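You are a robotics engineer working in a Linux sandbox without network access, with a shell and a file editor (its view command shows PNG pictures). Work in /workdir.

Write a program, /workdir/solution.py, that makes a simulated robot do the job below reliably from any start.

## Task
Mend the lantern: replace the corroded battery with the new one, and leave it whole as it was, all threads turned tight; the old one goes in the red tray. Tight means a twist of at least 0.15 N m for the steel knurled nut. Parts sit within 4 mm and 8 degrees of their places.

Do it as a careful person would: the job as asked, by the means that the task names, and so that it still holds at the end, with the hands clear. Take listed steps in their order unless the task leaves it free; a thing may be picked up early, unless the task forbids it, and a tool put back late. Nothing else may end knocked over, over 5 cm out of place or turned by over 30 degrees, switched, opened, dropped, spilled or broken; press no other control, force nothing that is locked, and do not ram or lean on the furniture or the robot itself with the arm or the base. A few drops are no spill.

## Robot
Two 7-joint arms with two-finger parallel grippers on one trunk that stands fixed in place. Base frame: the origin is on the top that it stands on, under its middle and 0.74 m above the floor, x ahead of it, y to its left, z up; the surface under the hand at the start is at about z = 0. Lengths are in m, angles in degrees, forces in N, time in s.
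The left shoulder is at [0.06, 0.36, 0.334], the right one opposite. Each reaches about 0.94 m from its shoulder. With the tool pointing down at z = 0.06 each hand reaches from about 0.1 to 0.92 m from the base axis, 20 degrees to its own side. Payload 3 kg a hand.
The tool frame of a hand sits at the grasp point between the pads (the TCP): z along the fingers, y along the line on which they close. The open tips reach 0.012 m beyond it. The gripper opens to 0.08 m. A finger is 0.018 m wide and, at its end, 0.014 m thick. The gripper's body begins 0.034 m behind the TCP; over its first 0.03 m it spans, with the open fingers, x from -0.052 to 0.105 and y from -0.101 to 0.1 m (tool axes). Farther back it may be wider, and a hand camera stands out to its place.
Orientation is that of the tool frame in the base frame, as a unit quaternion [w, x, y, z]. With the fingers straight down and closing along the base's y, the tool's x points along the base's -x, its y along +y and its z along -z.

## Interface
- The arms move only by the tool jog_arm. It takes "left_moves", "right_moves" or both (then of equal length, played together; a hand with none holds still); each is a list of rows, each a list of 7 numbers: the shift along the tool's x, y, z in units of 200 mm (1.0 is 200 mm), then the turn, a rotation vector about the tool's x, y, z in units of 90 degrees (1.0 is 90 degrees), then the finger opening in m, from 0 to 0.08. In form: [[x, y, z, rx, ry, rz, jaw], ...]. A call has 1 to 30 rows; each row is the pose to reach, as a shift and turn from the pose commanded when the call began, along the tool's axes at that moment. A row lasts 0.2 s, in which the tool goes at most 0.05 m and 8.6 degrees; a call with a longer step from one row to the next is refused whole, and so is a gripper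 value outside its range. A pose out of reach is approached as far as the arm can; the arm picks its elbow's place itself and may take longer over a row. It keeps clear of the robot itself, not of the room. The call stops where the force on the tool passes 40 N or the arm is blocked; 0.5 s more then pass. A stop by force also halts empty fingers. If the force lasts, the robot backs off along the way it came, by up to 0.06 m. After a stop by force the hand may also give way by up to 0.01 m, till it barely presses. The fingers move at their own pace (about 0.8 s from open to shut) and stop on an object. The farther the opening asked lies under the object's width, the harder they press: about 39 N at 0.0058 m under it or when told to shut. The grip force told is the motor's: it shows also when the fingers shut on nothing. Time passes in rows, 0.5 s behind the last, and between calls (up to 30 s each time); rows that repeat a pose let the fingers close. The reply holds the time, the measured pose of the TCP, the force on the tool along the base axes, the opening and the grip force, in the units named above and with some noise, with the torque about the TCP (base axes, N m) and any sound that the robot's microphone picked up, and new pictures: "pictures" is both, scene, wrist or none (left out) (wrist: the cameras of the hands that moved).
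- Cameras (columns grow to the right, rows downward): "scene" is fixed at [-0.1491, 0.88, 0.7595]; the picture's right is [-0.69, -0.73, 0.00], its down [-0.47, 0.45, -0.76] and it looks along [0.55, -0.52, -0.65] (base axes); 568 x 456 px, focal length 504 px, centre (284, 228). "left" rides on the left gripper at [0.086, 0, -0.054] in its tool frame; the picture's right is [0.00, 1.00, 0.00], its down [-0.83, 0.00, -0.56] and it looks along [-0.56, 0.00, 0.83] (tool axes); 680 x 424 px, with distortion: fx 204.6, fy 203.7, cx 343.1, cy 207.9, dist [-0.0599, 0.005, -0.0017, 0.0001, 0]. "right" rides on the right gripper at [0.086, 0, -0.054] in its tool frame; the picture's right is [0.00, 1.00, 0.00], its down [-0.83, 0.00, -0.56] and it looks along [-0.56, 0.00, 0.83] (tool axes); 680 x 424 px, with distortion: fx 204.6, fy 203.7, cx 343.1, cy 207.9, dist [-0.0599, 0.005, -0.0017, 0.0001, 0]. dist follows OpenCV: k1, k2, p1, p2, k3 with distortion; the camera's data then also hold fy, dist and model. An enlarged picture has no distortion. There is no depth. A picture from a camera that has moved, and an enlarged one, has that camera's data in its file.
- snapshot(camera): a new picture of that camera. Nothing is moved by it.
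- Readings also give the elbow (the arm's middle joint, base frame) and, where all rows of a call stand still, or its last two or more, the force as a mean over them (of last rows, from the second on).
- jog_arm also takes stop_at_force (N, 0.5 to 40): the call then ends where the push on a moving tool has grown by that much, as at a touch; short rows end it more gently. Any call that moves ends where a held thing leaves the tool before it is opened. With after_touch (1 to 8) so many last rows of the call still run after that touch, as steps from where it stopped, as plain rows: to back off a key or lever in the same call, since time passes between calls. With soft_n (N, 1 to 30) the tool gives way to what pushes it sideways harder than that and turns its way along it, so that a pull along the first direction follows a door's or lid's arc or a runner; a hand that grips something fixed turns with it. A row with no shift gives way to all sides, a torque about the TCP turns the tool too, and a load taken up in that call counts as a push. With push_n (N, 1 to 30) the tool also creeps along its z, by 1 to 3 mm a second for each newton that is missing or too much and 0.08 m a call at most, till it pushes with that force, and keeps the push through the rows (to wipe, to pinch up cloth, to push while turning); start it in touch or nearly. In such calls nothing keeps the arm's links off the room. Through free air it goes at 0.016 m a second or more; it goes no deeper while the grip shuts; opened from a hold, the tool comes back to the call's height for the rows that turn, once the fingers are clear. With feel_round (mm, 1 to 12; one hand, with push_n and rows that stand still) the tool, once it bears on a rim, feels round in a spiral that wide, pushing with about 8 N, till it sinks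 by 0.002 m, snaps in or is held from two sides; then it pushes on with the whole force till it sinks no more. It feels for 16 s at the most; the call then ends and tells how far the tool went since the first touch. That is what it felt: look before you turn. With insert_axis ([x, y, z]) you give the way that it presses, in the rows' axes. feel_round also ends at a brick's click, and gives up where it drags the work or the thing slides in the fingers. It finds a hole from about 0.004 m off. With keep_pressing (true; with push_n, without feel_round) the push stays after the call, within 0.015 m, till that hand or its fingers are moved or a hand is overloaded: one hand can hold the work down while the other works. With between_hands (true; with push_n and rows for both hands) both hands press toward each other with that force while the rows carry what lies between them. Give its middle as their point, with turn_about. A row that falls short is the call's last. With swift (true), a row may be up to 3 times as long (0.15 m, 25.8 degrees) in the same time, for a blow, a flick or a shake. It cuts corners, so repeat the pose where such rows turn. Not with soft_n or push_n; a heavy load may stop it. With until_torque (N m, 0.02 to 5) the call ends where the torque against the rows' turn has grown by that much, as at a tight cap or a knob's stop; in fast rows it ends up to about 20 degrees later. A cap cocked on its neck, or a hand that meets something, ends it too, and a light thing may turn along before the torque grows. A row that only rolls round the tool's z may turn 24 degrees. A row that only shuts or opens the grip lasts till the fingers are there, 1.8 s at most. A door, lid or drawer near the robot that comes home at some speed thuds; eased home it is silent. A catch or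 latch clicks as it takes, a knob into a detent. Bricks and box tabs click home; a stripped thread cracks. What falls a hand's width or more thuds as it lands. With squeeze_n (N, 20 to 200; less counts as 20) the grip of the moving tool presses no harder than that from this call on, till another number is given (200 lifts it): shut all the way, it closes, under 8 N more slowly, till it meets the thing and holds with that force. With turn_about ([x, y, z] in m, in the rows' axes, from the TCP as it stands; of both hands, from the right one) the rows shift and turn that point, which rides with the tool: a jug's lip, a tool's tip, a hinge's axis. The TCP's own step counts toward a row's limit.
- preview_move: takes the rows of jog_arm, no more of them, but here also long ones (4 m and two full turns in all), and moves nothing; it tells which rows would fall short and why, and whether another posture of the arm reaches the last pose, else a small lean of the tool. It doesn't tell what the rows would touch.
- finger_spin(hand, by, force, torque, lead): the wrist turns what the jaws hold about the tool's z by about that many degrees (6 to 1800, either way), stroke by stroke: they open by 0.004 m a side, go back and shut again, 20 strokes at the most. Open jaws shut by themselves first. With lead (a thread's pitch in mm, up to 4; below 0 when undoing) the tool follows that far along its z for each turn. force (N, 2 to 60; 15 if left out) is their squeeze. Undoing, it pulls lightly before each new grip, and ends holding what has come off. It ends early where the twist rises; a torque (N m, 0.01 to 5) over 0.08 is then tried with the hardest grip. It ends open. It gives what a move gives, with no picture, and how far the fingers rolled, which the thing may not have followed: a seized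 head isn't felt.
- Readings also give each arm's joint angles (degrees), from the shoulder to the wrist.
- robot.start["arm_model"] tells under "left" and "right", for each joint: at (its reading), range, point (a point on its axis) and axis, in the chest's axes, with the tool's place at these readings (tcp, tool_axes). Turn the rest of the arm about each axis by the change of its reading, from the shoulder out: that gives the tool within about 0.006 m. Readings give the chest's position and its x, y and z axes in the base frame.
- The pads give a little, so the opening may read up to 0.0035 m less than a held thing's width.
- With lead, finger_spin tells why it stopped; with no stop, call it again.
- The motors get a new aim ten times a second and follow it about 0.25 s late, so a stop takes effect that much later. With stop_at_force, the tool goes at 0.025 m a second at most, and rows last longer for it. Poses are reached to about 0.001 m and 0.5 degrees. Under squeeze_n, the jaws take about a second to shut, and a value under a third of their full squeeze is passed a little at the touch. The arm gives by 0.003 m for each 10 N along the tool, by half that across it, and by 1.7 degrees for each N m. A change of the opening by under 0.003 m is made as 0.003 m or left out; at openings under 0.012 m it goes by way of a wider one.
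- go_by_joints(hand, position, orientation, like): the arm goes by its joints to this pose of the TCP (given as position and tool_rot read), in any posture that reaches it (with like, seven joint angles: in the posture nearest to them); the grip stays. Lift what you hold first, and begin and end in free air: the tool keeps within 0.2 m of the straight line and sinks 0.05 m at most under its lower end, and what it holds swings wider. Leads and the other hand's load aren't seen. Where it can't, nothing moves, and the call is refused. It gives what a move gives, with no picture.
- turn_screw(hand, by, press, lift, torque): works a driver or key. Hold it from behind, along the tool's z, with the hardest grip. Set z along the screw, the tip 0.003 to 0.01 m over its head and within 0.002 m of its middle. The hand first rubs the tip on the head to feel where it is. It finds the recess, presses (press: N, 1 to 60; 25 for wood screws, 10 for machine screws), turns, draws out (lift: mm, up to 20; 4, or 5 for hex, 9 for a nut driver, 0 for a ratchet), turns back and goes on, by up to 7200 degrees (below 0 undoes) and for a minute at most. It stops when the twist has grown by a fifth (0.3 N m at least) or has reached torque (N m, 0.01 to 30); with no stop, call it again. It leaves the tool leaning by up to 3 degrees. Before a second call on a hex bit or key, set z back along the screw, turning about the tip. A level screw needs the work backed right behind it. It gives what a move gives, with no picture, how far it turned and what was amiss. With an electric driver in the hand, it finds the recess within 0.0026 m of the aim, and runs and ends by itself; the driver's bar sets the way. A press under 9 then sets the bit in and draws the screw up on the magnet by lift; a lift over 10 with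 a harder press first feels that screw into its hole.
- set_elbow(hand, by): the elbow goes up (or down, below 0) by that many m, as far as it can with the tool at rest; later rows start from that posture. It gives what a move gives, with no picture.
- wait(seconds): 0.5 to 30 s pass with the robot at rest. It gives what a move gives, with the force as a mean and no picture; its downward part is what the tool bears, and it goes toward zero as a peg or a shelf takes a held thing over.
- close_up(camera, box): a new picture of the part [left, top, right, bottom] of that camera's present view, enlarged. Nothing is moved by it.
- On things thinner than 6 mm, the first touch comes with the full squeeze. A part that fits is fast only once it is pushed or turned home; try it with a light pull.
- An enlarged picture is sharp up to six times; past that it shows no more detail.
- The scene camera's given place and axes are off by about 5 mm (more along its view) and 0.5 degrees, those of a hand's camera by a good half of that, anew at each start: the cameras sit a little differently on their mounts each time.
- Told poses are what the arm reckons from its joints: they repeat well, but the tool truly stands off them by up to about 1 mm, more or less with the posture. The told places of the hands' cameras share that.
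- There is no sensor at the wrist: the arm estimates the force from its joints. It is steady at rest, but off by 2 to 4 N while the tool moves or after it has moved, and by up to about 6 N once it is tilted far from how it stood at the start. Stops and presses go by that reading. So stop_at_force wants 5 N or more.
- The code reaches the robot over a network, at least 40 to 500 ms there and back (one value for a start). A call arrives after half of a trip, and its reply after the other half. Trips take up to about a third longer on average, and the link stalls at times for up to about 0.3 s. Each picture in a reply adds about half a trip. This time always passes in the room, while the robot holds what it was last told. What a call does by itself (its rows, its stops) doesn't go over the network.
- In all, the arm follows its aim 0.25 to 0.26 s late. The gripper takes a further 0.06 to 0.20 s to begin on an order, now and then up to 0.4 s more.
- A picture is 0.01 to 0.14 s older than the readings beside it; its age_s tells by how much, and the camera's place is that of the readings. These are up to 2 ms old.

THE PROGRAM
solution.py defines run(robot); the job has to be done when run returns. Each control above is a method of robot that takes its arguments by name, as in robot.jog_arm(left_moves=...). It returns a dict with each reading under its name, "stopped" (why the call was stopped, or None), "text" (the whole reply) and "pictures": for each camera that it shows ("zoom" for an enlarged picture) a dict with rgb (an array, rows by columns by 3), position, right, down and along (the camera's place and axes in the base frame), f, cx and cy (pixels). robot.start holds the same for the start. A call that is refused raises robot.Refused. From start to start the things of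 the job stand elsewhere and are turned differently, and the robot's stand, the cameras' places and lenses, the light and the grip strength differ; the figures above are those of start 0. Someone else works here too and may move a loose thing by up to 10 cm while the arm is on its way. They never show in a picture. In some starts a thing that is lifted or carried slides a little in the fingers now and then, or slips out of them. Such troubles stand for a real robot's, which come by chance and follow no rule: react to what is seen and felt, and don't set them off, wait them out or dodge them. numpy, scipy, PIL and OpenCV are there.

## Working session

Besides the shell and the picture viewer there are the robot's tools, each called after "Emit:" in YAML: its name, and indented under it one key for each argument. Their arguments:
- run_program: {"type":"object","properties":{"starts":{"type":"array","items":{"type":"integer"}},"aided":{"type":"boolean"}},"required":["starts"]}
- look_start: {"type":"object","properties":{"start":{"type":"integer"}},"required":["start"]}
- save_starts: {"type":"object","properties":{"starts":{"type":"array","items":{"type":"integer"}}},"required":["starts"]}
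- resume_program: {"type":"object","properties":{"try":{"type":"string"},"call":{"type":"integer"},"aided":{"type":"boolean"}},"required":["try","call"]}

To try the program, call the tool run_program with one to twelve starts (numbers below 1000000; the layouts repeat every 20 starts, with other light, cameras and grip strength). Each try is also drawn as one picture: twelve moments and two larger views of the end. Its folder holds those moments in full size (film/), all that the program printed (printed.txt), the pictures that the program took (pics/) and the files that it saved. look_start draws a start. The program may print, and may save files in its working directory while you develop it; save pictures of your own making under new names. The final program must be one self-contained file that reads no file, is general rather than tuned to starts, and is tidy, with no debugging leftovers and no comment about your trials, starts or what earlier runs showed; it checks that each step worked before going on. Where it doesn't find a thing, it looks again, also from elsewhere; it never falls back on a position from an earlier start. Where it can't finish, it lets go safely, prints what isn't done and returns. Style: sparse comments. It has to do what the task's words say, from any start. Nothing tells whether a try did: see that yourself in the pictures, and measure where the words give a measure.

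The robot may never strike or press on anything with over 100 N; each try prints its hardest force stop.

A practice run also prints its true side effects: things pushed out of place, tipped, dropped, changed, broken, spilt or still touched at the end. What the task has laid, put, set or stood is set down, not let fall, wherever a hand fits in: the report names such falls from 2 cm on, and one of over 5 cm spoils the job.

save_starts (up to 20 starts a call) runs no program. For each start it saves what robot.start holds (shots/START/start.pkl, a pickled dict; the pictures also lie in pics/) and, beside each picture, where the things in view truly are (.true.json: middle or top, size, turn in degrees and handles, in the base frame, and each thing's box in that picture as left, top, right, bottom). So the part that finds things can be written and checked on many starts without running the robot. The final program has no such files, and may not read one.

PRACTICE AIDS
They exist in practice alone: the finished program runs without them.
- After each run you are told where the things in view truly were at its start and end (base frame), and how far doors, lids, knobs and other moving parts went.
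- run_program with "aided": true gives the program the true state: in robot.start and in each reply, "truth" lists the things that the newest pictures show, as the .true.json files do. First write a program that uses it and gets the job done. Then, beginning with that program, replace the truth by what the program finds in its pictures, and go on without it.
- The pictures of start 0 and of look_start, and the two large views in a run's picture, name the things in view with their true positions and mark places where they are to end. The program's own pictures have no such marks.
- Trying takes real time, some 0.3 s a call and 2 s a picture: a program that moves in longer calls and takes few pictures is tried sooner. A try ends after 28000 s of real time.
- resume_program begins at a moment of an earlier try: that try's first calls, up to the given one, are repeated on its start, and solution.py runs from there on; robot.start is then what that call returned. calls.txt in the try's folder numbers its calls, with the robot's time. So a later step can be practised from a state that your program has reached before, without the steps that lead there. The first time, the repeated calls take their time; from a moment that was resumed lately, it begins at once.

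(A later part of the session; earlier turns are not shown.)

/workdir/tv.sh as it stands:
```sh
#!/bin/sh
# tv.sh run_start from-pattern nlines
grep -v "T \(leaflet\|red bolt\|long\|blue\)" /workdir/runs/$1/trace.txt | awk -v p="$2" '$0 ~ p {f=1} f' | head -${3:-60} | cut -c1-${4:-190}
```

```bash
cd /workdir && for s in 0 1 8; do echo == $s; grep "fit \|slide\|TAKE\|PARK" runs/014_start$s/trace.txt | awk '/TAKE/{printf "\n%s: ",$2} /fit/{m=$0; sub(/.*moved/,"",m); sub(/share/,"",m); gsub(/ +/," ",m); printf "%s%s;",substr($2,1,3),m} /slide/{m=$0; gsub(/ +/," ",m); printf "%s;",m}' | tail -n +2 | cut -c1-900; echo; done; ./tv.sh 014_start1 "TAKE_OFF corr" 30
```

```text
== 0
nut: LID [-0. -0.7 0. ] -0.2 0.75 ;NUT [0. 0.2 0. ] 0.6 0.84 ;LID [0.5 0.7 0. ] -0.2 0.62 ;LID [-0.7 -0.1 0. ] -2.4 0.28 ;LID [-0.4 0.4 0. ] -2.0 0.32 ;LID [0.1 0. 0. ] -0.2 0.74 ;LID [-1.3 -0.8 0. ] -3.1 0.34 ;LID [-2.2 -0.3 0. ] -5.0 0.37 ;LID [0.2 0.1 0. ] 0.2 0.71 ;LID [-2.8 -2.1 0. ] -4.9 0.38 ;LID [-1.8 -0.6 0. ] -2.3 0.28 ;LID [ 0. -0. 0.] -0.1 0.70 ;LID [-4.3 -1.1 0. ] -4.6 0.41 ;LID [-0.2 -3.3 0. ] -1.4 0.28 ;LID [ 0.2 -0.1 0. ] -0.2 0.72 ;LID [-4.3 -1.5 0. ] -4.5 0.36 ;LID [-0.2 -0. 0. ] 0.3 0.17 ;NUT [ 0.9 -3.5 -1.1] -0.0 0.92 ;NUT [ 0.1 -0. -0.4] -0.1 0.90 ; slide [-0. 0.1 0.4] [-0.1 0. 0.1];NUT [-0.3 0.4 -0.4] -0.1 0.88 ; slide [ 0.3 -0.3 0.4] [0. 0. 0.1];NUT [-0.3 -0.5 0. ] -17.3 0.80 ;
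nut: LID [1. 0.8 0. ] 1.9 0.79 ;NUT [ 0.3 -0.7 0. ] 0.1 0.85 ;LID [0.9 0.1 0. ] 1.5 0.51 ;LID [ 0.4 -0. 0. ] -3.2 0.22 ;LID [0.9 1.1 0. ] -0.7 0.15 ;LID [ 0.2 -0.8 0. ] -0.5 0.56 ;LID [-0. -0.1 0. ] -1.5 0.18 ;LID [-0.2 0.3 0. ] 0.2 0.12 ;LID [ 0.3 -0.2 0. ] -0.1 0.58 ;LID [1. 0.4 0. ] -0.5 0.13 ;LID [0.7 0.9 0. ] 1.3 0.12 ;LID [-0.1 0.2 0. ] -0.1 0.57 ;LID [-0.2 1.1 0. ] -4.1 0.19 ;LID [-0.7 -0.8 0. ] -0.9 0.15 ;LID [0.1 0.7 0. ] -0.0 0.65 ;LID [-0.8 0.3 0. ] -3.6 0.22 ;LID [-0.3 -0.3 0. ] -0.5 0.15 ;NUT [ 0.2 -1.8 -0.4] -0.0 0.92 ;NUT [ 0.4 -0.8 -0.8] -0.0 0.88 ; slide [-0.8 0.2 0.8] [ 0. -0.4 0. ];NUT [-0.1 0.5 -1. ] -0.2 0.87 ; slide [-0.4 0.2 1. ] [-0.1 -0.3 0.2];NUT [-0.5 -1.1 0. ] -2.2 0.76 ;
handle: LID [-1.3 -1.3 0. ] 3.8 0.74 ;HAN [0.2 0. 0. ] 0.1 0.91 ;HAN [-0.6 -0.5 0.8] -0.1 0.85 ;HAN [ 0.6 0.2 -0.2] 0.0 0.80 ; slide [-0.6 -0.1 0.2] [-0.1 0. -0. ];HAN [ 0.5 0.9 -0.2] 0.1 0.78 ; slide [-1. 0.1 0.2] [-0.1 -0.1 -0.1];HAN [ 0.2 -0.3 0. ] -0.1 0.89 ;
hood: HOO [-0.3 0. 0. ] -0.1 0.61 ;HOO [ 0.4 -0. 0. ] 0.2 0.68 ;HOO [-0.4 0.2 1.3] -0.1 0.93 ;HOO [ 0.1 -0.2 -0.3] -0.0 0.97 ; slide [-0.3 0. 0.3] [0. 0.1 0. ];HOO [-0. -0.3 -0.2] 0.0 0.98 ; slide [-0.2 0.1 0.2] [-0. -0. -0.];HOO [-1.1 0.4 0. ] -0.2 0.80 ;
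contact: BOD [-0.5 0.1 0. ] -0.1 0.91 ;BRI [ 0.6 -0.6 0. ] -0.2 0.74 ;BRI [-0.3 1.4 1.9] -0.1 0.85 ;BRI [-0.1 -0.2 0.2] 0.0 0.74 ; slide [-0.2 -0.2 -0.2] [-0.2 0.1 -0. ];BRI [0.1 0.1 0.2] -0.1 0.81 ; slide [ 0. 0.1 -0.2] [-0.1 -0.2 0.1];BRI [-0.9 0.3 0. ] -0.1 0.66 ;
corroded: BOD [0.1 0.3 0. ] 0.0 0.93 ;BAT [ 0.2 -0.5 0. ] 0.2 0.68 ;BAT [-0.4 1.6 1.6] 0.1 0.84 ;BAT [ 0.2 -0.2 -0.1] 0.1 0.81 ; slide [-0.2 -0.1 0.1] [-0.1 -0. -0.1];

== 1
nut: LID [ 0.2 -0.2 0. ] -0.0 0.66 ;NUT [ 0.1 -0.2 0. ] 0.9 0.88 ;LID [0.4 0.1 0. ] -0.2 0.67 ;LID [-2. 0.5 0. ] -2.4 0.27 ;LID [-0.6 -0.2 0. ] -1.9 0.25 ;LID [-0.1 0.1 0. ] -0.2 0.74 ;LID [-2.4 -0.6 0. ] -3.8 0.34 ;LID [-1.6 -1.4 0. ] -4.8 0.33 ;LID [0.5 0.1 0. ] 0.1 0.67 ;LID [-4.7 -2.6 0. ] -7.8 0.48 ;LID [-0.5 0. 0. ] -0.7 0.28 ;LID [ 0.1 -0.3 0. ] -0.2 0.61 ;LID [-1.7 -1.8 0. ] -2.0 0.28 ;LID [ 0.4 -3.2 0. ] -0.3 0.29 ;LID [ 0.3 -0.1 0. ] -0.1 0.68 ;LID [-3.9 -1.8 0. ] -4.0 0.34 ;LID [ 0.5 -0.6 0. ] 1.8 0.17 ;NUT [ 0.9 -3.2 -1.3] -0.1 0.89 ;NUT [-0. -0.3 -0.3] -0.1 0.87 ; slide [-0.2 -0.1 0.3] [-0.1 -0.2 0.1];NUT [-0.7 -0.2 0.1] -0.1 0.84 ; slide [ 0.6 -0.2 -0.2] [-0. 0.2 0.1];NUT [ 0.1 -0.2 0. ] -3.0 0.74 ;
nut: LID [1.9 1.1 0. ] 3.2 0.73 ;NUT [ 0.3 -0.4 0. ] 0.3 0.76 ;LID [0.4 0.1 0. ] 1.2 0.50 ;LID [-0. 0. 0.] -3.4 0.23 ;LID [0.5 0.4 0. ] -0.4 0.18 ;LID [ 0.3 -0.6 0. ] -0.5 0.53 ;LID [0.5 0.3 0. ] -1.4 0.20 ;LID [-0.6 0.1 0. ] -0.3 0.16 ;LID [0.2 0.3 0. ] -0.3 0.58 ;LID [1. 0.6 0. ] -0.1 0.16 ;LID [0.5 0.3 0. ] 1.3 0.14 ;LID [-0.1 0.4 0. ] -0.2 0.51 ;LID [-0.6 0.4 0. ] -3.3 0.20 ;LID [-0.8 -1.1 0. ] -1.4 0.19 ;LID [0.3 0.1 0. ] 0.2 0.61 ;LID [-0.3 0.1 0. ] -2.1 0.22 ;LID [-0.1 0.6 0. ] 0.1 0.21 ;NUT [ 0.3 -1.9 -0.5] -0.1 0.96 ;NUT [ 0.8 -1.1 -0.5] -0.1 0.88 ; slide [-1.2 0.3 0.5] [-0.1 -0.6 0.1];NUT [-0.4 -0.4 -0.1] -0.0 0.79 ; slide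 [-0.4 -0.5 0.1] [-0. -0. 0.];NUT [0.3 0.6 0. ] -1.3 0.77 ;
handle: LID [-2. -0.7 0. ] 2.5 0.70 ;HAN [0.3 0.2 0. ] -0.1 0.81 ;HAN [0.3 0.1 0.6] 0.1 0.76 ;HAN [ 0.1 -0.1 -0.3] -0.0 0.72 ; slide [-0.1 -0.2 0.3] [-0. 0. 0.];HAN [0. 0.2 0. ] -0.1 0.80 ; slide [-0.1 0.1 -0. ] [ 0. -0.1 0.1];HAN [0.5 0.5 0. ] -0.1 0.80 ;
hood: HOO [ 0.1 -0.4 0. ] 0.1 0.81 ;HOO [ 0.2 -0.1 0. ] -0.0 0.83 ;HOO [-0.5 -0.3 0.7] 0.0 0.82 ;HOO [ 0.2 -0. -0.1] -0.1 0.95 ; slide [-0.1 0.2 0.1] [ 0. -0. 0.1];HOO [ 0.4 -0.1 0.3] 0.1 0.98 ; slide [-0.3 0.3 -0.3] [ 0. -0. -0.1];HOO [ 0.2 -0.4 0. ] -0.2 0.92 ;
contact: BOD [-0. -0.1 0. ] -0.1 0.81 ;BRI [-0. -0. 0.] 0.4 0.78 ;BRI [-0.4 0.7 1.7] 0.0 0.83 ;BRI [-0.2 -0.3 -0.2] 0.0 0.78 ; slide [-0.2 -0.4 0.2] [-0.1 -0. -0. ];BRI [-0.1 -0.2 -0. ] 0.0 0.75 ; slide [-0.2 0. 0. ] [-0. -0. -0.];BRI [ 1.2 -1. 0. ] -0.1 0.65 ;
corroded: BOD [-0.1 -0.2 0. ] -0.0 0.83 ;BAT [ 0.5 -0.1 0. ] 1.1 0.80 ;BAT [-0.7 1.5 1.5] -0.3 0.83 ;BAT [ 0.1 -0.9 -0.4] -0.2 0.77 ; slide [-0.4 -0. 0.4] [ 0.1 -0.3 0.2];

== 8
nut: LID [0.3 0.1 0. ] 0.1 0.68 ;NUT [ 0.1 -0.3 0. ] -0.2 0.89 ;LID [ 0.5 -1. 0. ] -0.1 0.62 ;LID [-2.4 -1. 0. ] -4.0 0.25 ;LID [-0.4 0.4 0. ] -0.8 0.17 ;LID [ 0.1 -0.1 0. ] -0.3 0.60 ;LID [-5.4 -2. 0. ] -8.3 0.48 ;LID [0.9 0.8 0. ] -1.0 0.32 ;LID [0. 0.4 0. ] -0.0 0.65 ;LID [-3.9 -1.4 0. ] -5.7 0.39 ;LID [-1.7 -1. 0. ] -2.0 0.25 ;LID [0.5 0. 0. ] -0.2 0.59 ;LID [-2.3 -1.2 0. ] -2.6 0.25 ;LID [-0.9 -3.2 0. ] -1.8 0.26 ;LID [ 0.3 -0.1 0. ] -0.1 0.59 ;LID [-4.2 -1. 0. ] -4.2 0.36 ;LID [-0.6 -0.6 0. ] 0.6 0.15 ;NUT [ 0.7 -2.3 -1.1] 0.1 0.93 ;NUT [-0.1 0.1 0.2] 0.1 0.90 ; slide [ 0.2 -0.1 -0.1] [-0. -0.2 -0.1];NUT [-0.1 -0.3 0.2] 0.0 0.84 ; slide [-0.3 -0.1 -0.2] [ 0. 0. -0.];NUT [0.1 1.1 0. ] 0.8 0.77 ;
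nut: LID [1.5 1.1 0. ] 2.7 0.78 ;NUT [ 0.2 -0.4 0. ] 1.8 0.92 ;LID [ 0.3 -1.1 0. ] 0.9 0.60 ;LID [ 0. -0.7 0. ] -1.0 0.16 ;LID [-0.5 -0.2 0. ] -0.7 0.12 ;LID [ 0.5 -0.3 0. ] 0.1 0.46 ;LID [0.6 0.8 0. ] -1.9 0.16 ;LID [0.4 1.2 0. ] 0.4 0.15 ;LID [0.4 0.5 0. ] 0.0 0.51 ;LID [0.5 0.3 0. ] -0.8 0.12 ;LID [-0.5 0.4 0. ] 0.2 0.09 ;LID [0.1 0.6 0. ] -0.1 0.61 ;LID [-1. -0.5 0. ] -2.3 0.16 ;LID [-1.1 -0.3 0. ] -0.9 0.10 ;LID [-0.4 0.4 0. ] -0.6 0.53 ;LID [0.5 0.7 0. ] -1.2 0.17 ;LID [-0.2 0.1 0. ] -0.4 0.15 ;NUT [ 0.5 -2.2 -0.9] 0.1 0.85 ;NUT [ 0.5 -2.3 -1.5] 0.1 0.79 ; slide [-1.9 0.1 1.6] [ 0.3 -1.5 -0.1];NUT [0.3 0.8 1.1] 0.1 0.83 ; slide [ 0.6 0.1 -1.2] [-0.1 0.9 -0. ];NUT [0.1 1.6 0. ] 6.6 0.73 ;
handle: LID [-3.1 -0.2 0. ] 3.3 0.68 ;HAN [0.2 0.3 0. ] -0.2 0.80 ;HAN [0.7 0.4 0.7] 0.3 0.75 ;HAN [ 0. -0. -0.5] 0.0 0.76 ; slide [-0.1 -0. 0.5] [ 0. 0.1 -0. ];HAN [-0. -0.1 0. ] -0.0 0.84 ; slide [ 0.1 0. -0. ] [-0. 0. 0.];HAN [0.7 1.1 0. ] 0.1 0.79 ;
hood: HOO [ 0.2 -0.5 0. ] 0.1 0.82 ;HOO [0.2 0.1 0. ] -0.3 0.77 ;HOO [-0.4 -0.2 0.9] -0.0 0.85 ;HOO [0.2 0.1 0. ] 0.1 0.95 ; slide [-0.1 0.2 -0. ] [-0.1 0.1 -0.1];HOO [ 0.2 -0.1 -0. ] 0.1 0.96 ; slide [-0.2 0. 0. ] [-0.2 0. -0.1];HOO [0.1 0.2 0. ] 0.2 0.83 ;
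contact: BOD [-0.1 -0.1 0. ] -0.1 0.85 ;BRI [0.3 0.1 0. ] 0.6 0.83 ;BRI [-0.3 0.8 1.2] 0.3 0.84 ;BRI [ 0.1 -0.3 0.5] -0.0 0.72 ; slide [-0.3 -0. -0.5] [0. 0.1 0. ];BRI [-0.4 -0.3 0.1] -0.2 0.79 ; slide [-0.4 -0. -0.1] [ 0. -0.2 0.2];BRI [-1.4 0.1 0. ] 0.4 0.71 ;
corroded: BOD [0.1 0.3 0. ] 0.0 0.82 ;BAT [ 0.4 -0.5 0. ] 1.6 0.76 ;BAT [-0.7 1.8 1.3] -0.0 0.79 ;BAT [-0.2 -0.7 0.3] -0.0 0.77 ; slide [-0.2 -0.2 -0.3] [ 0.1 -0.3 0. ];

TAKE_OFF corroded battery t419
  #172 t424 jog17  [0.3428, 0.5024, 0.1648] yaw -67.8 tilt 0.1 f [0.8, -0.1, 1.9] tz 0.03 w 0.0696  
  #173 close_up [131, 98, 503, 330]
    fit BODY [0.3443 0.5022 0.    ] yaw -68.0 tilt 0.0 moved [-0.1 -0.2  0. ] -0.0 share 0.83 
    fit BATTERY [0.3448 0.5021 0.005 ] yaw -66.8 tilt 0.0 moved [ 0.5 -0.1  0. ] 1.1 share 0.80 
  #174 t425 jog1  [0.3443, 0.5027, 0.1495] yaw -66.6 tilt 0.2 f [1.5, -0.6, 0.9] tz 0.14 w 0.0696  
  #175 t428 jog12 {'stop_at_force': 7} [0.3441, 0.5026, 0.105] yaw -66.6 tilt 0.1 f [0.4, 1.1, 1.4] tz 0.0 w 0.0696  
  #176 t430 jog2  [0.3443, 0.5027, 0.1051] yaw -66.6 tilt 0.1 f [0.9, 1.0, 1.5] tz 0.03 w 0.0468  
  #177 close_up [187, 150, 496, 342]
      T corroded battery (0.344, 0.503, 0.058, -67.0, 0)
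    fit BATTERY [0.3437 0.5037 0.0065] yaw -66.9 tilt 0.6 moved [-0.7  1.5  1.5] -0.3 share 0.83 
  #178 t437 jog27  [0.344, 0.5027, 0.2619] yaw -66.6 tilt 0.2 f [1.2, -0.2, -2.3] tz -0.02 w 0.0468  
  #179 close_up [186, 150, 495, 342]
      T corroded battery (0.344, 0.502, 0.215, -67.0, 0)
    fit BATTERY [0.3437 0.5029 0.163 ] yaw -67.1 tilt 0.4 moved [ 0.1 -0.9 -0.4] -0.2 share 0.77 
    slide [-0.4 -0.   0.4] [ 0.1 -0.3  0.2]
SET_DOWN t437
  #180 t439 jog8  [0.3346, 0.5233, 0.247] yaw -63.9 tilt 0.3 f [-0.3, 0.0, -3.2] tz 0.09 w 0.0468 STOP stopped in row 4 (left hand): the force on the tool passed i stops so far: 1, the harde
!! Trouble the way is blocked
```

```bash
cd /workdir && ls && cat build.sh && wc -l src/*.py && cat src/motion.py src/camera.py
```

```text
__pycache__
build.sh
dev.py
geo.py
ik.py
kin.py
mont.py
pics
runs
shots
solution.py
src
src_v0
start0
t1.py
t2.py
t3.py
t4.py
t5.py
t6.py
t7.py
t8.py
tab.py
tv.sh
v
#!/bin/sh
cd /workdir/src && cat motion.py camera.py shape.py parts.py bench.py plan.py job.py "$@" > ../solution.py && cd .. && python3 -m py_compile solution.py && wc -l solution.py
   72 src/base0.py
   44 src/bench.py
   95 src/camera.py
   15 src/dev.py
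  293 src/job.py
  161 src/motion.py
   75 src/parts.py
  107 src/plan.py
  190 src/shape.py
   71 src/trace.py
   41 src/x1.py
 1164 total
from functools import cached_property, lru_cache

import cv2
import numpy as np
from scipy import ndimage
from scipy.spatial import ConvexHull
from scipy.spatial.transform import Rotation

UP = np.array([0.0, 0.0, 1.0])
DOWN = np.diag([-1.0, 1.0, -1.0])


class Trouble(Exception):
    pass


def turn(axis, degrees):
    return Rotation.from_euler(axis, degrees, degrees=True).as_matrix()


def down(yaw, pitch=0.0):
    """Fingers down, hand camera looking toward yaw; pitch leans the wrist that way too."""
    return turn('z', yaw) @ turn('y', pitch) @ DOWN


def wrap(angle, period=360.0):
    return (angle + period / 2) % period - period / 2


def heading(v):
    return np.degrees(np.arctan2(v[..., 1], v[..., 0]))


def yaw_of(R):
    return heading(R[:, 1]) - 90


def rotvec(R):
    return Rotation.from_matrix(R).as_rotvec()


def spin(v):
    return Rotation.from_rotvec(v).as_matrix()


class Pose:
    def __init__(self, p, R=np.eye(3)):
        self.p, self.R = np.array(p, float), R

    def __matmul__(self, other):
        return Pose(self.place(other.p), self.R @ other.R)

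    def place(self, points):
        return np.asarray(points, float) @ self.R.T + self.p

    def local(self, points):
        return (np.asarray(points, float) - self.p) @ self.R

    def inverse(self):
        return Pose(self.local(np.zeros(3)), self.R.T)

    def nudged(self, d):
        return Pose(self.p + d[:3], spin(d[3:]) @ self.R)

    def raised(self, height):
        return Pose(self.p + UP * height, self.R)

    def backed(self, length):
        return Pose(self.p - self.R[:, 2] * length, self.R)

    def turned(self, degrees):
        return Pose(self.p, turn('z', degrees) @ self.R)

    @property
    def yaw(self):
        return heading(self.R[:, 0])

    @property
    def tilt(self):
        return float(np.degrees(np.arccos(np.clip(self.R[2, 2], -1, 1))))


def standing(x, y, z=0.0, yaw=0.0):
    return Pose([x, y, z], turn('z', yaw))


class Arm:
    def __init__(self, robot, hand):
        self.robot, self.hand, self.jaw = robot, hand, 0.08
        self.shoulder = np.add(robot.start['chest position'], robot.start['arm_model'][hand]['point'][0])
        self.read(robot.start)
        self.aim = self.tool

    def read(self, reply):
        w, x, y, z = reply[self.hand + '_tool_rot']
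        self.tool = Pose(reply[self.hand + '_position'], Rotation.from_quat([x, y, z, w]).as_matrix())
        self.width = reply[self.hand + '_width']
        self.reply = reply
        return reply['stopped']

    def roll(self, p, R):
        """The last joint's turn away from the middle of its range."""
        return wrap(yaw_of(R) - heading(p - self.shoulder) + (45 if self.hand == 'left' else -45))

    def reaches(self, p, R, rise=0.16):
        """Whether the tool can stand at p, and come to it from above."""
        to_shoulder = self.shoulder - p + 0.207 * R[:, 2] - np.multiply.outer(np.linspace(0, rise, 5), UP)[:, None]
        along = to_shoulder @ R[:, 2]
        span = np.hypot(along, np.sqrt(np.sum(to_shoulder ** 2, -1) - along ** 2) - 0.088)
        return np.all((span > 0.225) & (span < 0.66), 0) & (np.abs(self.roll(p, R)) < 150)

    def row(self, pose, jaw):
        step = self.aim.inverse() @ pose
        return [*(step.p / 0.2).tolist(), *(rotvec(step.R) / (np.pi / 2)).tolist(), float(jaw)]

    def jog(self, poses_and_jaws, pressing=False, **options):
        """Rows count from the commanded pose, which is not told; aim keeps track of it."""
        rows = [self.row(*item) for item in poses_and_jaws]
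        stopped = self.read(self.robot.jog_arm(**{self.hand + '_moves': rows}, **options))
        self.aim, self.jaw = poses_and_jaws[-1]
        miss = np.concatenate([self.tool.p - self.aim.p, rotvec(self.tool.R @ self.aim.R.T)])
        lost = stopped or not pressing and (np.linalg.norm(miss[:3]) > 0.002 or np.linalg.norm(miss[3:]) > 0.03)
        self.aim = self.aim.nudged(miss * (1.0 if lost else 0.0 if pressing else 0.3))
        return stopped

    def line(self, start, end, arc=False):
        """Pose as a function of 0..1; with arc, the way leads round the shoulder."""
        a0, a1 = (heading(pose.p - self.shoulder) for pose in (start, end))
        r0, r1 = (np.hypot(*(pose.p - self.shoulder)[:2]) for pose in (start, end))
        sweep = self.roll(end.p, end.R) - self.roll(start.p, start.R) + a1 - a0
        change = rotvec((turn('z', sweep) @ start.R).T @ end.R)

        def pose(t):
            p = start.p + (end.p - start.p) * t
            if arc:
                p[:2] = self.shoulder[:2] + (r0 + (r1 - r0) * t) * turn('z', a0 + (a1 - a0) * t)[:2, 0]
            return Pose(p, turn('z', sweep * t) @ start.R @ spin(change * t))
        return pose

    def steps(self, way, step, arc=False):
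        poses = []
        for start, end in zip(way, way[1:]):
            pose = self.line(start, end, arc)
            bits = [pose(t).inverse() @ pose(t + 0.01) for t in (0, 0.99)]
            length = 100 * max(np.linalg.norm(bit.p) for bit in bits)
            angle = 100 * max(np.degrees(np.linalg.norm(rotvec(bit.R))) for bit in bits)
            n = max(1, int(np.ceil(max(length / step, angle / min(8.0, step * 400)))))
            poses += [pose(k / n) for k in range(1, n + 1)]
        return poses

    def go(self, *way, jaw=None, step=0.04, arc=False, **options):
        """Go through the poses; returns why the arm stopped, or None."""
        poses = self.steps([self.aim, *way], step, arc)
        for k in range(0, len(poses), 30):
            stopped = self.jog([(pose, self.jaw if jaw is None else jaw) for pose in poses[k:k + 30]], **options)
            if stopped:
                return stopped
        return None

    def grip(self, jaw):
        return self.jog([(self.aim, jaw)] * 2)


COLOURS = ('green', 'orange', 'red', 'dark', 'steel', 'grey', 'bench', 'tape')
BENCH = np.array([-0.055, 0.115])


def ramp(value, zero, one):
    return np.clip((value - zero) / (one - zero), 0, 1)


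def chroma(rgb):
    return -np.diff(np.log(rgb + 8), axis=-1)


class Lens:
    """What is learnt about a camera: how it sits off its told place, and its colour cast."""

    def __init__(self):
        self.mount, self.cast = np.zeros(6), np.zeros(2)


class View:
    def __init__(self, picture, lens, hidden_by=()):
        self.rgb = np.array(picture['rgb'][..., :3], np.float32)
        self.smooth = cv2.GaussianBlur(self.rgb, (0, 0), 0.8)
        self.size = np.array(self.rgb.shape[1::-1])
        axes = np.array([picture['right'], picture['down'], picture['along']], float)
        self.told = Pose(picture['position'], Rotation.from_matrix(axes.T).as_matrix())
        self.focal = np.array([picture['f'], picture.get('fy') or picture['f']], float)
        self.centre = np.array([picture['cx'], picture['cy']], float) - PIXEL
        self.dist = np.array(picture.get('dist', np.zeros(5)), float)
        self.lens, self.hidden_by = lens, list(hidden_by)

    @cached_property
    def colours(self):
        """How much each pixel looks like each of COLOURS."""
        level = self.smooth.mean(2)
        rg, gb = np.moveaxis(chroma(self.smooth) - self.lens.cast, 2, 0)
        tint = np.hypot(rg, gb)
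        off_bench = np.hypot((gb - rg - BENCH[1] + BENCH[0]) / 2, (rg + gb - BENCH.sum()) / 2.5)
        bench = ramp(off_bench, 0.055, 0.025) * ramp(level, 50, 75)
        return np.array([
            ramp(rg, -0.15, -0.32),
            ramp(rg, 0.2, 0.4) * ramp(gb - 0.4 * rg, -0.03, 0.1),
            ramp(rg, 0.25, 0.5) * ramp(gb - 0.4 * rg, 0.05, -0.08),
            ramp(level, 160, 60) * ramp(tint, 0.4, 0.2) * (1 - bench),
            np.maximum(ramp(level, 70, 110) * ramp(tint, 0.25, 0.12) * ramp(gb - rg, 0.14, 0.07), ramp(level, 215, 240)),
            ramp(tint, 0.35, 0.2) * (1 - bench),
            bench,
            ramp(gb - rg, 0.15, 0.25) * ramp(rg + gb, 0.1, 0.2) * ramp(rg, -0.15, -0.08) * ramp(level, 50, 75)], np.float32)

    @cached_property
    def bare(self):
        level = self.smooth.mean(2)
        spotless = ramp(level / (cv2.morphologyEx(level, cv2.MORPH_CLOSE, np.ones((13, 13))) + 1), 0.6, 0.8)
        return cv2.erode(cv2.medianBlur(self.colours[-2] + self.colours[-1], 5) * spotless, np.ones((3, 3)))

    def camera(self, extra=0.0):
        d = self.lens.mount + extra
        return self.told @ Pose(d[:3], spin(d[3:]))

    def project(self, points, extra=0.0):
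        q = self.camera(extra).local(points)
        depth = np.maximum(q[..., 2], 1e-4)
        x, y = q[..., 0] / depth, q[..., 1] / depth
        k1, k2, p1, p2, k3 = self.dist
        r = np.minimum(x * x + y * y, 9.0)
        gain = 1 + r * (k1 + r * (k2 + r * k3))
        uv = np.stack([x * gain + 2 * p1 * x * y + p2 * (r + 2 * x * x),
                       y * gain + p1 * (r + 2 * y * y) + 2 * p2 * x * y], -1)
        return np.clip(uv * self.focal + self.centre, -1e4, 1e4)

    def inside(self, uv, margin=2):
        return np.all((uv > margin) & (uv < self.size - 1 - margin), -1)

    def unhidden(self, points, things):
        eye, seen = self.camera().p, np.ones(len(points), bool)
        for shape, pose in [*things, *self.hidden_by]:
            seen &= ~shape.hides(pose.local(points), pose.local(eye))
        return seen


PIXEL = 0.0


def lookup(image, uv, outside=0.0):
    flat = uv.astype(np.float32).reshape(-1, uv.shape[-2], 2)
    out = cv2.remap(image, flat, None, cv2.INTER_LINEAR, borderValue=(outside,) * 4)
    return out.reshape(uv.shape[:-1] + image.shape[2:])


def grid(centre, half, cell, z):
    x = centre[0] + np.arange(-half[0], half[0] + cell / 2, cell)
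    y = centre[1] + np.arange(-half[1], half[1] + cell / 2, cell)
    return np.stack(np.broadcast_arrays(x[:, None], y[None, :], z), -1)
```

```bash
cd /workdir && cat src/shape.py src/parts.py src/bench.py
```

```text
def box(x, y, z, corner=0.0):
    """Corner points in mm; x and y are half sizes or ranges, z is a range."""
    spans = [(-s, s) if np.isscalar(s) else s for s in (x, y, z)]
    rounding = [(1, 0, 0), (0, 1, 0), (0, 0, 1), (.707, .707, 0), (.707, 0, .707), (0, .707, .707)]
    return np.unique([[spans[k][s[k]] + (2 * s[k] - 1) * corner * (d[k] - 1) for k in range(3)]
                      for s in np.ndindex(2, 2, 2) for d in rounding], axis=0)


def ring(x, radius, z, n=24):
    a = np.arange(n) * 2 * np.pi / n
    return np.stack([x + radius * np.cos(a), radius * np.sin(a), np.full(n, float(z))], -1)


def lathe(x, *profile):
    return np.vstack([ring(x, radius, z) for radius, z in profile])


def patch(x, y, z):
    return np.array([[x[0], -y, z], [x[1], -y, z], [x[1], y, z], [x[0], y, z]], float)


class Shape:
    """Convex pieces (colour, points in mm), and outlines on upward faces with their colour on the left."""

    def __init__(self, pieces, marks=()):
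        self.pieces, self.marks, self.planes, edges, tints = pieces, marks, [], [], []
        for colour, points in pieces:
            hull = ConvexHull(points / 1000)
            self.planes.append(np.unique(hull.equations.round(6), axis=0))
            for i, k in np.ndindex(len(hull.simplices), 3):
                j = hull.neighbors[i, k]
                m, n = hull.equations[[i, j], :3]
                if j > i and m @ n < 0.9999:
                    edges.append([*hull.points[np.delete(hull.simplices[i], k)], m, n, (m + n) / 2])
                    tints.append(COLOURS.index(colour))
        for colour, points in marks:
            for a, b in zip(points / 1000, np.roll(points, -1, 0) / 1000):
                edges.append([a, b, UP, UP, np.cross(b - a, UP) / np.linalg.norm(b - a)])
                tints.append(COLOURS.index(colour))
        self.a, self.b, self.m, self.n, self.out = np.array(edges).transpose(1, 0, 2)
        self.tint, self.bend = np.array(tints), np.sum(self.m * self.n, 1)
        self.corners = np.vstack([points for _, points in pieces]) / 1000

    def hides(self, points, eye):
        hidden = np.zeros(len(points), bool)
        for planes in self.planes:
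            start = points @ planes[:, :3].T + planes[:, 3] + 0.0002
            rise = (eye - points) @ planes[:, :3].T
            t = -start / np.where(np.abs(rise) < 1e-12, 1e-12, rise)
            hidden |= np.where(rise < 0, t, 0).max(1, initial=0) < np.where(rise >= 0, t, 1).min(1, initial=1)
        return hidden

    @cached_property
    def cloud(self):
        points = np.linspace(self.a, self.b, 11).reshape(-1, 3)
        points = np.vstack([points * [k, k, 1] for k in (1, 0.5, 0)])
        return points[np.unique((points / 0.012).round(), axis=0, return_index=True)[1]]

    @cached_property
    def from_above(self):
        """Points on the upper side with their colours, and points just beside the shape."""
        low, high = self.corners.min(0), self.corners.max(0)
        cell = np.sqrt(np.prod((high - low)[:2])) / 14
        points = grid((low + high) / 2, (high - low) / 2 + 2.5 * cell, cell, -1.0)
        tint = np.full(points.shape[:2], -1)
        for (colour, _), planes in zip(self.pieces, self.planes):
            slope = np.where(np.abs(planes[:, 2]) < 1e-6, 1e-9, planes[:, 2])
            z = -(points[..., :2] @ planes[:, :2].T + planes[:, 3]) / slope
            top = np.where(slope > 0, z, 9).min(2)
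            higher = (top > np.where(slope < 0, z, -9).max(2)) & (top > points[..., 2])
            points[higher, 2], tint[higher] = top[higher], COLOURS.index(colour)
        for colour, outline in self.marks:
            a = outline / 1000
            left = np.cross(np.roll(a, -1, 0) - a, points[..., None, :] - a)[..., 2] > 0
            tint[left.all(2) & (np.abs(points[..., 2] - a[0, 2]) < 0.002)] = COLOURS.index(colour)
        gap, nearest = ndimage.distance_transform_edt(tint < 0, return_indices=True)
        points[..., 2] = points[tuple(nearest)][..., 2]
        return points[tint >= 0], tint[tint >= 0], points[(gap > 1.2) & (gap < 2.3)]

    def outline(self, pose, view, spacing, others=()):
        """Points on the edges in view, the outward way in the picture, and the colour that ends there (-1: none)."""
        sight = pose.local(view.camera().p) - self.a
        first, second = np.sum(self.m * sight, 1) > 0, np.sum(self.n * sight, 1) > 0
        crease = first & second & (self.bend < 0.5)
        shown = np.flatnonzero((first != second) | crease | (first & (self.bend == 1)))
        a, b = pose.place(self.a[shown]), pose.place(self.b[shown])
        length = np.clip(np.linalg.norm(view.project(a) - view.project(b), axis=1), 1e-6, 600)
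        ends = np.cumsum(length)
        at = np.arange(0, ends[-1], spacing)
        k = np.searchsorted(ends, at)
        points = b[k] + (a - b)[k] * ((ends[k] - at) / length[k])[:, None]
        uv = view.project(points)
        across = (view.project(points + (b - a)[k] * 0.01) - uv)[:, ::-1] * [-1, 1]
        outward = view.project(points + self.out[shown[k]] @ pose.R.T * 1e-4) - uv
        across *= (np.sign(np.sum(across * outward, 1)) / (np.linalg.norm(across, axis=1) + 1e-12))[:, None]
        keep = view.inside(uv) & view.unhidden(points, [(self, pose), *others])
        return points[keep], across[keep], np.where(crease, -1, self.tint)[shown[k]][keep]


def nearest_edges(view, uv, across, tint, reach):
    """For each point the offset in pixels to the likeliest edge across it, and a weight for that."""
    offsets = np.arange(-reach - 3, reach + 3.1, 0.5)
    line = uv[:, None] + offsets[:, None] * across[:, None]
    side = across[:, None, ::-1] * [-1, 1]
    profile = sum(lookup(view.smooth, line + k * side) for k in (-1.2, 0, 1.2)) / 3
    slope = np.linalg.norm(profile[:, 6:-4] - profile[:, 4:-6], axis=2)
    before, here, after = slope[:, :-2], slope[:, 1:-1], slope[:, 2:]
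    strength = here / (profile[:, 6:-6].mean(2) + 40)
    agrees = np.zeros_like(here)
    for k in set(tint) - {-1}:
        colour = lookup(view.colours[k], line[tint == k])
        agrees[tint == k] = colour[:, 1:-11] - colour[:, 11:-1]
    peak = (here > before) & (here >= after) & (strength > 0.025) & view.inside(line[:, 6:-6])
    worth = peak * strength / (strength + 0.1) * np.clip(0.25 + agrees, 0.03, 1)
    offsets = offsets[6:-6]
    k = np.argmax(worth * np.exp(-0.5 * (offsets / (0.7 * reach)) ** 2), 1)
    i = np.arange(len(uv))
    bow = np.minimum(before - 2 * here + after, -1e-6)[i, k]
    return offsets[k] + np.clip(0.25 * (before - after)[i, k] / bow, -0.5, 0.5), worth[i, k]


FLAT = np.diag([0.02, 0.02, 0, 0, 0, 0.3])
FREE = np.diag([0.02, 0.02, 0.02, 0.2, 0.2, 0.3])
MOUNT = np.array([0.003, 0.003, 0.003, 0.006, 0.006, 0.006])


def fit(shape, pose, views, doubt=FLAT, others=(), reach=0.004, calibrate=False):
    """Move the pose till the shape's edges lie on the pictures'; returns it and the share that do."""
    moved, share, lens = np.zeros(6), 0.0, views[0].lens
    for stage in (1, 1, 0.7, 0.5, 0.35, 0.25, 0.15, 0.1, 0, 0):
        H, g = np.eye(12), -np.concatenate([moved, lens.mount / MOUNT * calibrate])
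        hits, total = 0.0, 1e-9
        for view in views:
            scale = view.focal[0] / np.linalg.norm(pose.place(shape.corners.mean(0)) - view.camera().p)
            span = int(np.clip(reach * stage * scale, 2, 30))
            points, across, tint = shape.outline(pose, view, 3, others)
            if len(points) < 5:
                continue
            uv = view.project(points)
            offset, worth = nearest_edges(view, uv, across, tint, span)
            shifts = [view.project(pose.nudged(d * 1e-3).place(pose.local(points))) for d in doubt.T]
            shifts += [view.project(points, d * 1e-3) for d in np.diag(MOUNT)] if calibrate else [uv] * 6
            J = np.sum((np.array(shifts) - uv) * across, 2).T * 1e3
            weight = worth / (1 + (offset / (0.35 * span)) ** 2) / span
            H += J.T @ (J * weight[:, None])
            g += J.T @ (offset * weight)
            hits += np.sum((worth > 0) & (np.abs(offset) < max(1.0, 0.0003 * scale)))
            total += len(points)
        step = np.linalg.solve(H, g)
        pose, moved, share = pose.nudged(doubt @ step[:6]), moved + step[:6], hits / total
        lens.mount += step[6:] * MOUNT
    return pose, share


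def likeness(shape, R, places, views):
    """How well the colours seen agree with the shape standing at each of the places."""
    points, tint, beside = shape.from_above
    kinds, counts = np.unique(tint, return_counts=True)
    scores, weights = [], []
    for view in views:
        uv = view.project(places[:, None] + points @ R.T)
        shares = [lookup(view.colours[k], uv[:, tint == k]).mean(1) for k in kinds]
        around = lookup(view.colours[kinds[0]], view.project(places[:, None] + beside @ R.T)).mean(1)
        inner = np.exp(np.average(np.log(np.array(shares) + 0.05), 0, np.sqrt(counts)))
        scores.append(inner * (1 - 0.8 * around))
        weights.append(view.inside(uv).mean(1) ** 2)
    return np.sum(np.multiply(scores, weights), 0) / (np.sum(weights, 0) + 0.3)


def search(shape, views, centre, half, z=0.0, others=(), period=360, tries=4):
    """The best fit of the shape standing within half of the centre, and the share of its edges found."""
    points, tint, _ = shape.from_above
    cell = min(np.ptp(points[:, :2], axis=0).min() / 6, 0.008)
    places = grid(centre, half, cell, z)
    key = points[tint == tint.min()]
    seen = [lookup(v.colours[tint.min()], v.project(places + UP * np.median(key[:, 2])), np.nan) for v in views]
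    away = ndimage.distance_transform_edt(np.nansum(np.subtract(seen, 0.5), 0) <= 0) * cell
    places = places[away < np.hypot(*key[:, :2].T).min() + 1.5 * cell]
    yaws = np.arange(0, period, 12)
    scores = np.array([likeness(shape, turn('z', yaw), places, views) for yaw in yaws]) if len(places) else np.zeros(1)
    found = [(0.0, None, 0.0)]
    while len(found) <= tries and scores.max() > max(0.2, found[-1][0]):
        i, j = np.unravel_index(scores.argmax(), scores.shape)
        scores[np.ix_(np.abs(wrap(yaws - yaws[i], period)) < 30, np.linalg.norm(places - places[j], axis=1) < 0.02)] = 0
        pose, share = fit(shape, standing(*places[j], yaws[i]), views, others=others, reach=0.008)
        found.append((share * likeness(shape, pose.R, pose.p[None], views)[0], pose, share))
        found.sort(key=lambda f: f[0])
    return found[-1][1:]


STUD, STUD_TOP, THREAD, LEAD = 43, 0.147, 0.006, 0.001
HOVER, STROKE, NUT_OPENING = 0.06, 40, 0.029


def holes(colour, radius, z, xs=(-STUD, STUD)):
    return [(colour, ring(x, radius, z)[::-1]) for x in xs]


def lamp(*profile):
    return lathe(0, *profile)[:, [0, 2, 1]] * [1, -1, 1] + [0, 0, 40]


BATTERY = Shape([('grey', box(23.5, 23.5, (0, 100), 2)), *[('steel', lathe(x, (2.8, 100), (2.8, 105.5))) for x in (-13, 13)]],
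                [('red', patch((-21.3, -5), 19.5, 100))])
BODY = Shape([('orange', box(52, 29, (0, 78))), ('orange', lamp((23.3, 29), (37.4, 61.3))),
              ('dark', lamp((39.7, 61.3), (39.7, 75.5))),
              *[('steel', lathe(x, (3, 78), (3, 146.2), (2.2, 147))) for x in (-STUD, STUD)]],
             [('dark', patch((-24.7, 24.7), 24.7, 78)), ('red', patch((-38.4, -28.2), 20.1, 78))])
BRIDGE = Shape([('green', box(48.5, 10, (0, 12)))],
               holes('green', 3.9, 12) + holes('green', 3.9, 12, (-12.5, 12.5))
               + [('orange', patch(x, 4, 12)) for x in ((-39.3, -18.2), (18.2, 39.3))])
HOOD = Shape([('orange', box(53, 29, (0, 47)))], holes('orange', 4.2, 47))
HANDLE = Shape([('dark', box(52, 12, (0, 6))), ('dark', box(6.7, 40, (0, 6))), ('dark', box(6.7, (33, 40), (6, 31))),
                ('dark', box(6.7, (-40, -33), (6, 31))), ('dark', box(8, 42, (30.5, 44), 3))], holes('dark', 3.7, 6))
NUT = Shape([('steel', lathe(0, (8, 0), (10.8, 2), (10.8, 14)))], holes('steel', 3.1, 14, (0,)))
TRAY = Shape([('red', np.vstack([box(65, 58, (0, 30)), box(58, 65, (0, 30)), box(63, 63, (0, 30))]))])
FILLING = Shape([('grey', box(42, 42, (0, 110)))])


class Part:
    """grip: the tool's pose on the part; seat: the part's pose on the lantern; pose: where it was last seen."""

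    def __init__(self, name, shape, width=0.0, grip=(0.0, 0), seat=(0.0, 0.0), period=360):
        self.name, self.shape, self.width, self.period = name, shape, width, period
        self.grip = Pose(UP * grip[0], down(grip[1]))
        self.seat = standing(seat[0], 0, seat[1])
        self.opening = min(width + 0.022, 0.08)
        self.pose = None
        self.grips = [self.grip]
        if shape is BATTERY:
            self.grips += [Pose(UP * 0.086, down(yaw, pitch)) for pitch in range(0, 51, 10) for yaw in (90, 0, 180, 270)]
        if shape is BODY:
            self.grips = [Pose(self.grip.p, down(90, pitch)) for pitch in (25, 30, 35, 40, 45)]


@lru_cache
def joined(*parts):
    def moved(items, part):
        return [(colour, points + part.seat.p * 1000) for colour, points in items]
    return Shape([item for part in parts for item in moved(part.shape.pieces, part)])


def hand_shape(opening):
    y = opening * 500
    pad = box(9.5, (y, y + 14.5), (-9, 12))
    knuckle = np.vstack([box(9.5, (y + 4, y + 14.5), (-9, -8)), box(11, (y + 12, y + 26), (-24, -22))])
    root = box(12, (y + 2, y + 27), (-38, -23))
    fingers = [piece * [1, side, 1] for piece in (pad, knuckle, root) for side in (1, -1)]
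    return Shape([('grey', piece) for piece in (*fingers, box((-30, 22), 100, (-90, -36)))])


@lru_cache
def hand_points(opening):
    """The hand's underside in the tool frame."""
    y = opening / 2
    plates = [((0, s * (y + 0.007)), (0.009, 0.007), 0.012) for s in (1, -1)]
    plates += [((0, s * (y + 0.017)), (0.009, 0.009), -0.01) for s in (1, -1)]
    plates += [((0, 0), (0.027, 0.103), -0.036), ((-0.04, 0), (0.012, 0.018), -0.045), ((0.085, 0), (0.028, 0.02), -0.043),
               ((0, 0), (0.045, 0.045), -0.09), ((-0.04, 0.04), (0.03, 0.03), -0.118), ((0, 0), (0.055, 0.055), -0.16),
               ((0, 0), (0.055, 0.055), -0.24)]
    spaced = [[np.linspace(c - h, c + h, int(h / 0.011) + 2) for c, h in zip(centre, half)] + [[z]]
              for centre, half, z in plates]
    return np.vstack([np.stack(np.meshgrid(*axes), -1).reshape(-1, 3) for axes in spaced])


class Bench:
    """Heights of all that stands on the bench, carved from where the pictures show its bare top."""
    CELL, LEVEL, LEVELS = 0.005, 0.01, 28

    def __init__(self, views, shoulder, known):
        self.cells = grid(shoulder[:2] + [0.3, 0.0], (0.36, 0.55), self.CELL, 0.0)
        self.height = np.full(self.cells.shape[:2], self.LEVELS * self.LEVEL, np.float32)
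        for z in np.arange(self.LEVELS)[::-1] * self.LEVEL:
            self.height[np.max([lookup(v.bare, v.project(self.cells + UP * z)) for v in views], 0) > 0.55] = z
        explained = np.max([self.cover(*thing) for thing in known], 0) > 0
        near = ndimage.binary_dilation(explained, iterations=14)
        explained[near] |= ~np.any([v.unhidden(self.cells[near], known) for v in views], 0)
        self.height[ndimage.distance_transform_edt(~explained) < 4] = 0
        from_column = np.linalg.norm((self.cells - shoulder)[..., :2], axis=2)
        self.height[from_column < 0.11] = self.LEVEL
        self.height[from_column < 0.075] = self.LEVELS * self.LEVEL

    def index(self, points):
        ij = np.round((points[..., :2] - self.cells[0, 0, :2]) / self.CELL).astype(int)
        return tuple(np.moveaxis(np.clip(ij, 0, np.array(self.height.shape) - 1), -1, 0))

    def cover(self, shape, pose):
        height = np.zeros_like(self.height)
        for _, points in shape.pieces:
            corners = pose.place(points / 1000)
            piece = np.zeros_like(height)
            outline = cv2.convexHull(np.stack(self.index(corners)[::-1], -1).astype(np.int32))
            cv2.fillConvexPoly(piece, outline, float(corners[:, 2].max()))
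            height = np.maximum(height, piece)
        return height

    def room(self, things):
        """A function that tells how far each point is from anything as high as itself."""
        height = np.max([self.height, *[self.cover(*thing) for thing in things]], 0)
        levels = np.arange(self.LEVELS + 3) * self.LEVEL
        gaps = np.array([cv2.distanceTransform((height <= max(z - 0.006, 0.001)).astype(np.uint8), cv2.DIST_L2, 5)
                         for z in levels]).clip(0, 40) * self.CELL - self.CELL / 2

        def gap(points):
            level = np.clip(points[..., 2] / self.LEVEL, 0, len(levels) - 1).astype(int)
            return gaps[(level, *self.index(points))].min(-1)
        return gap
```

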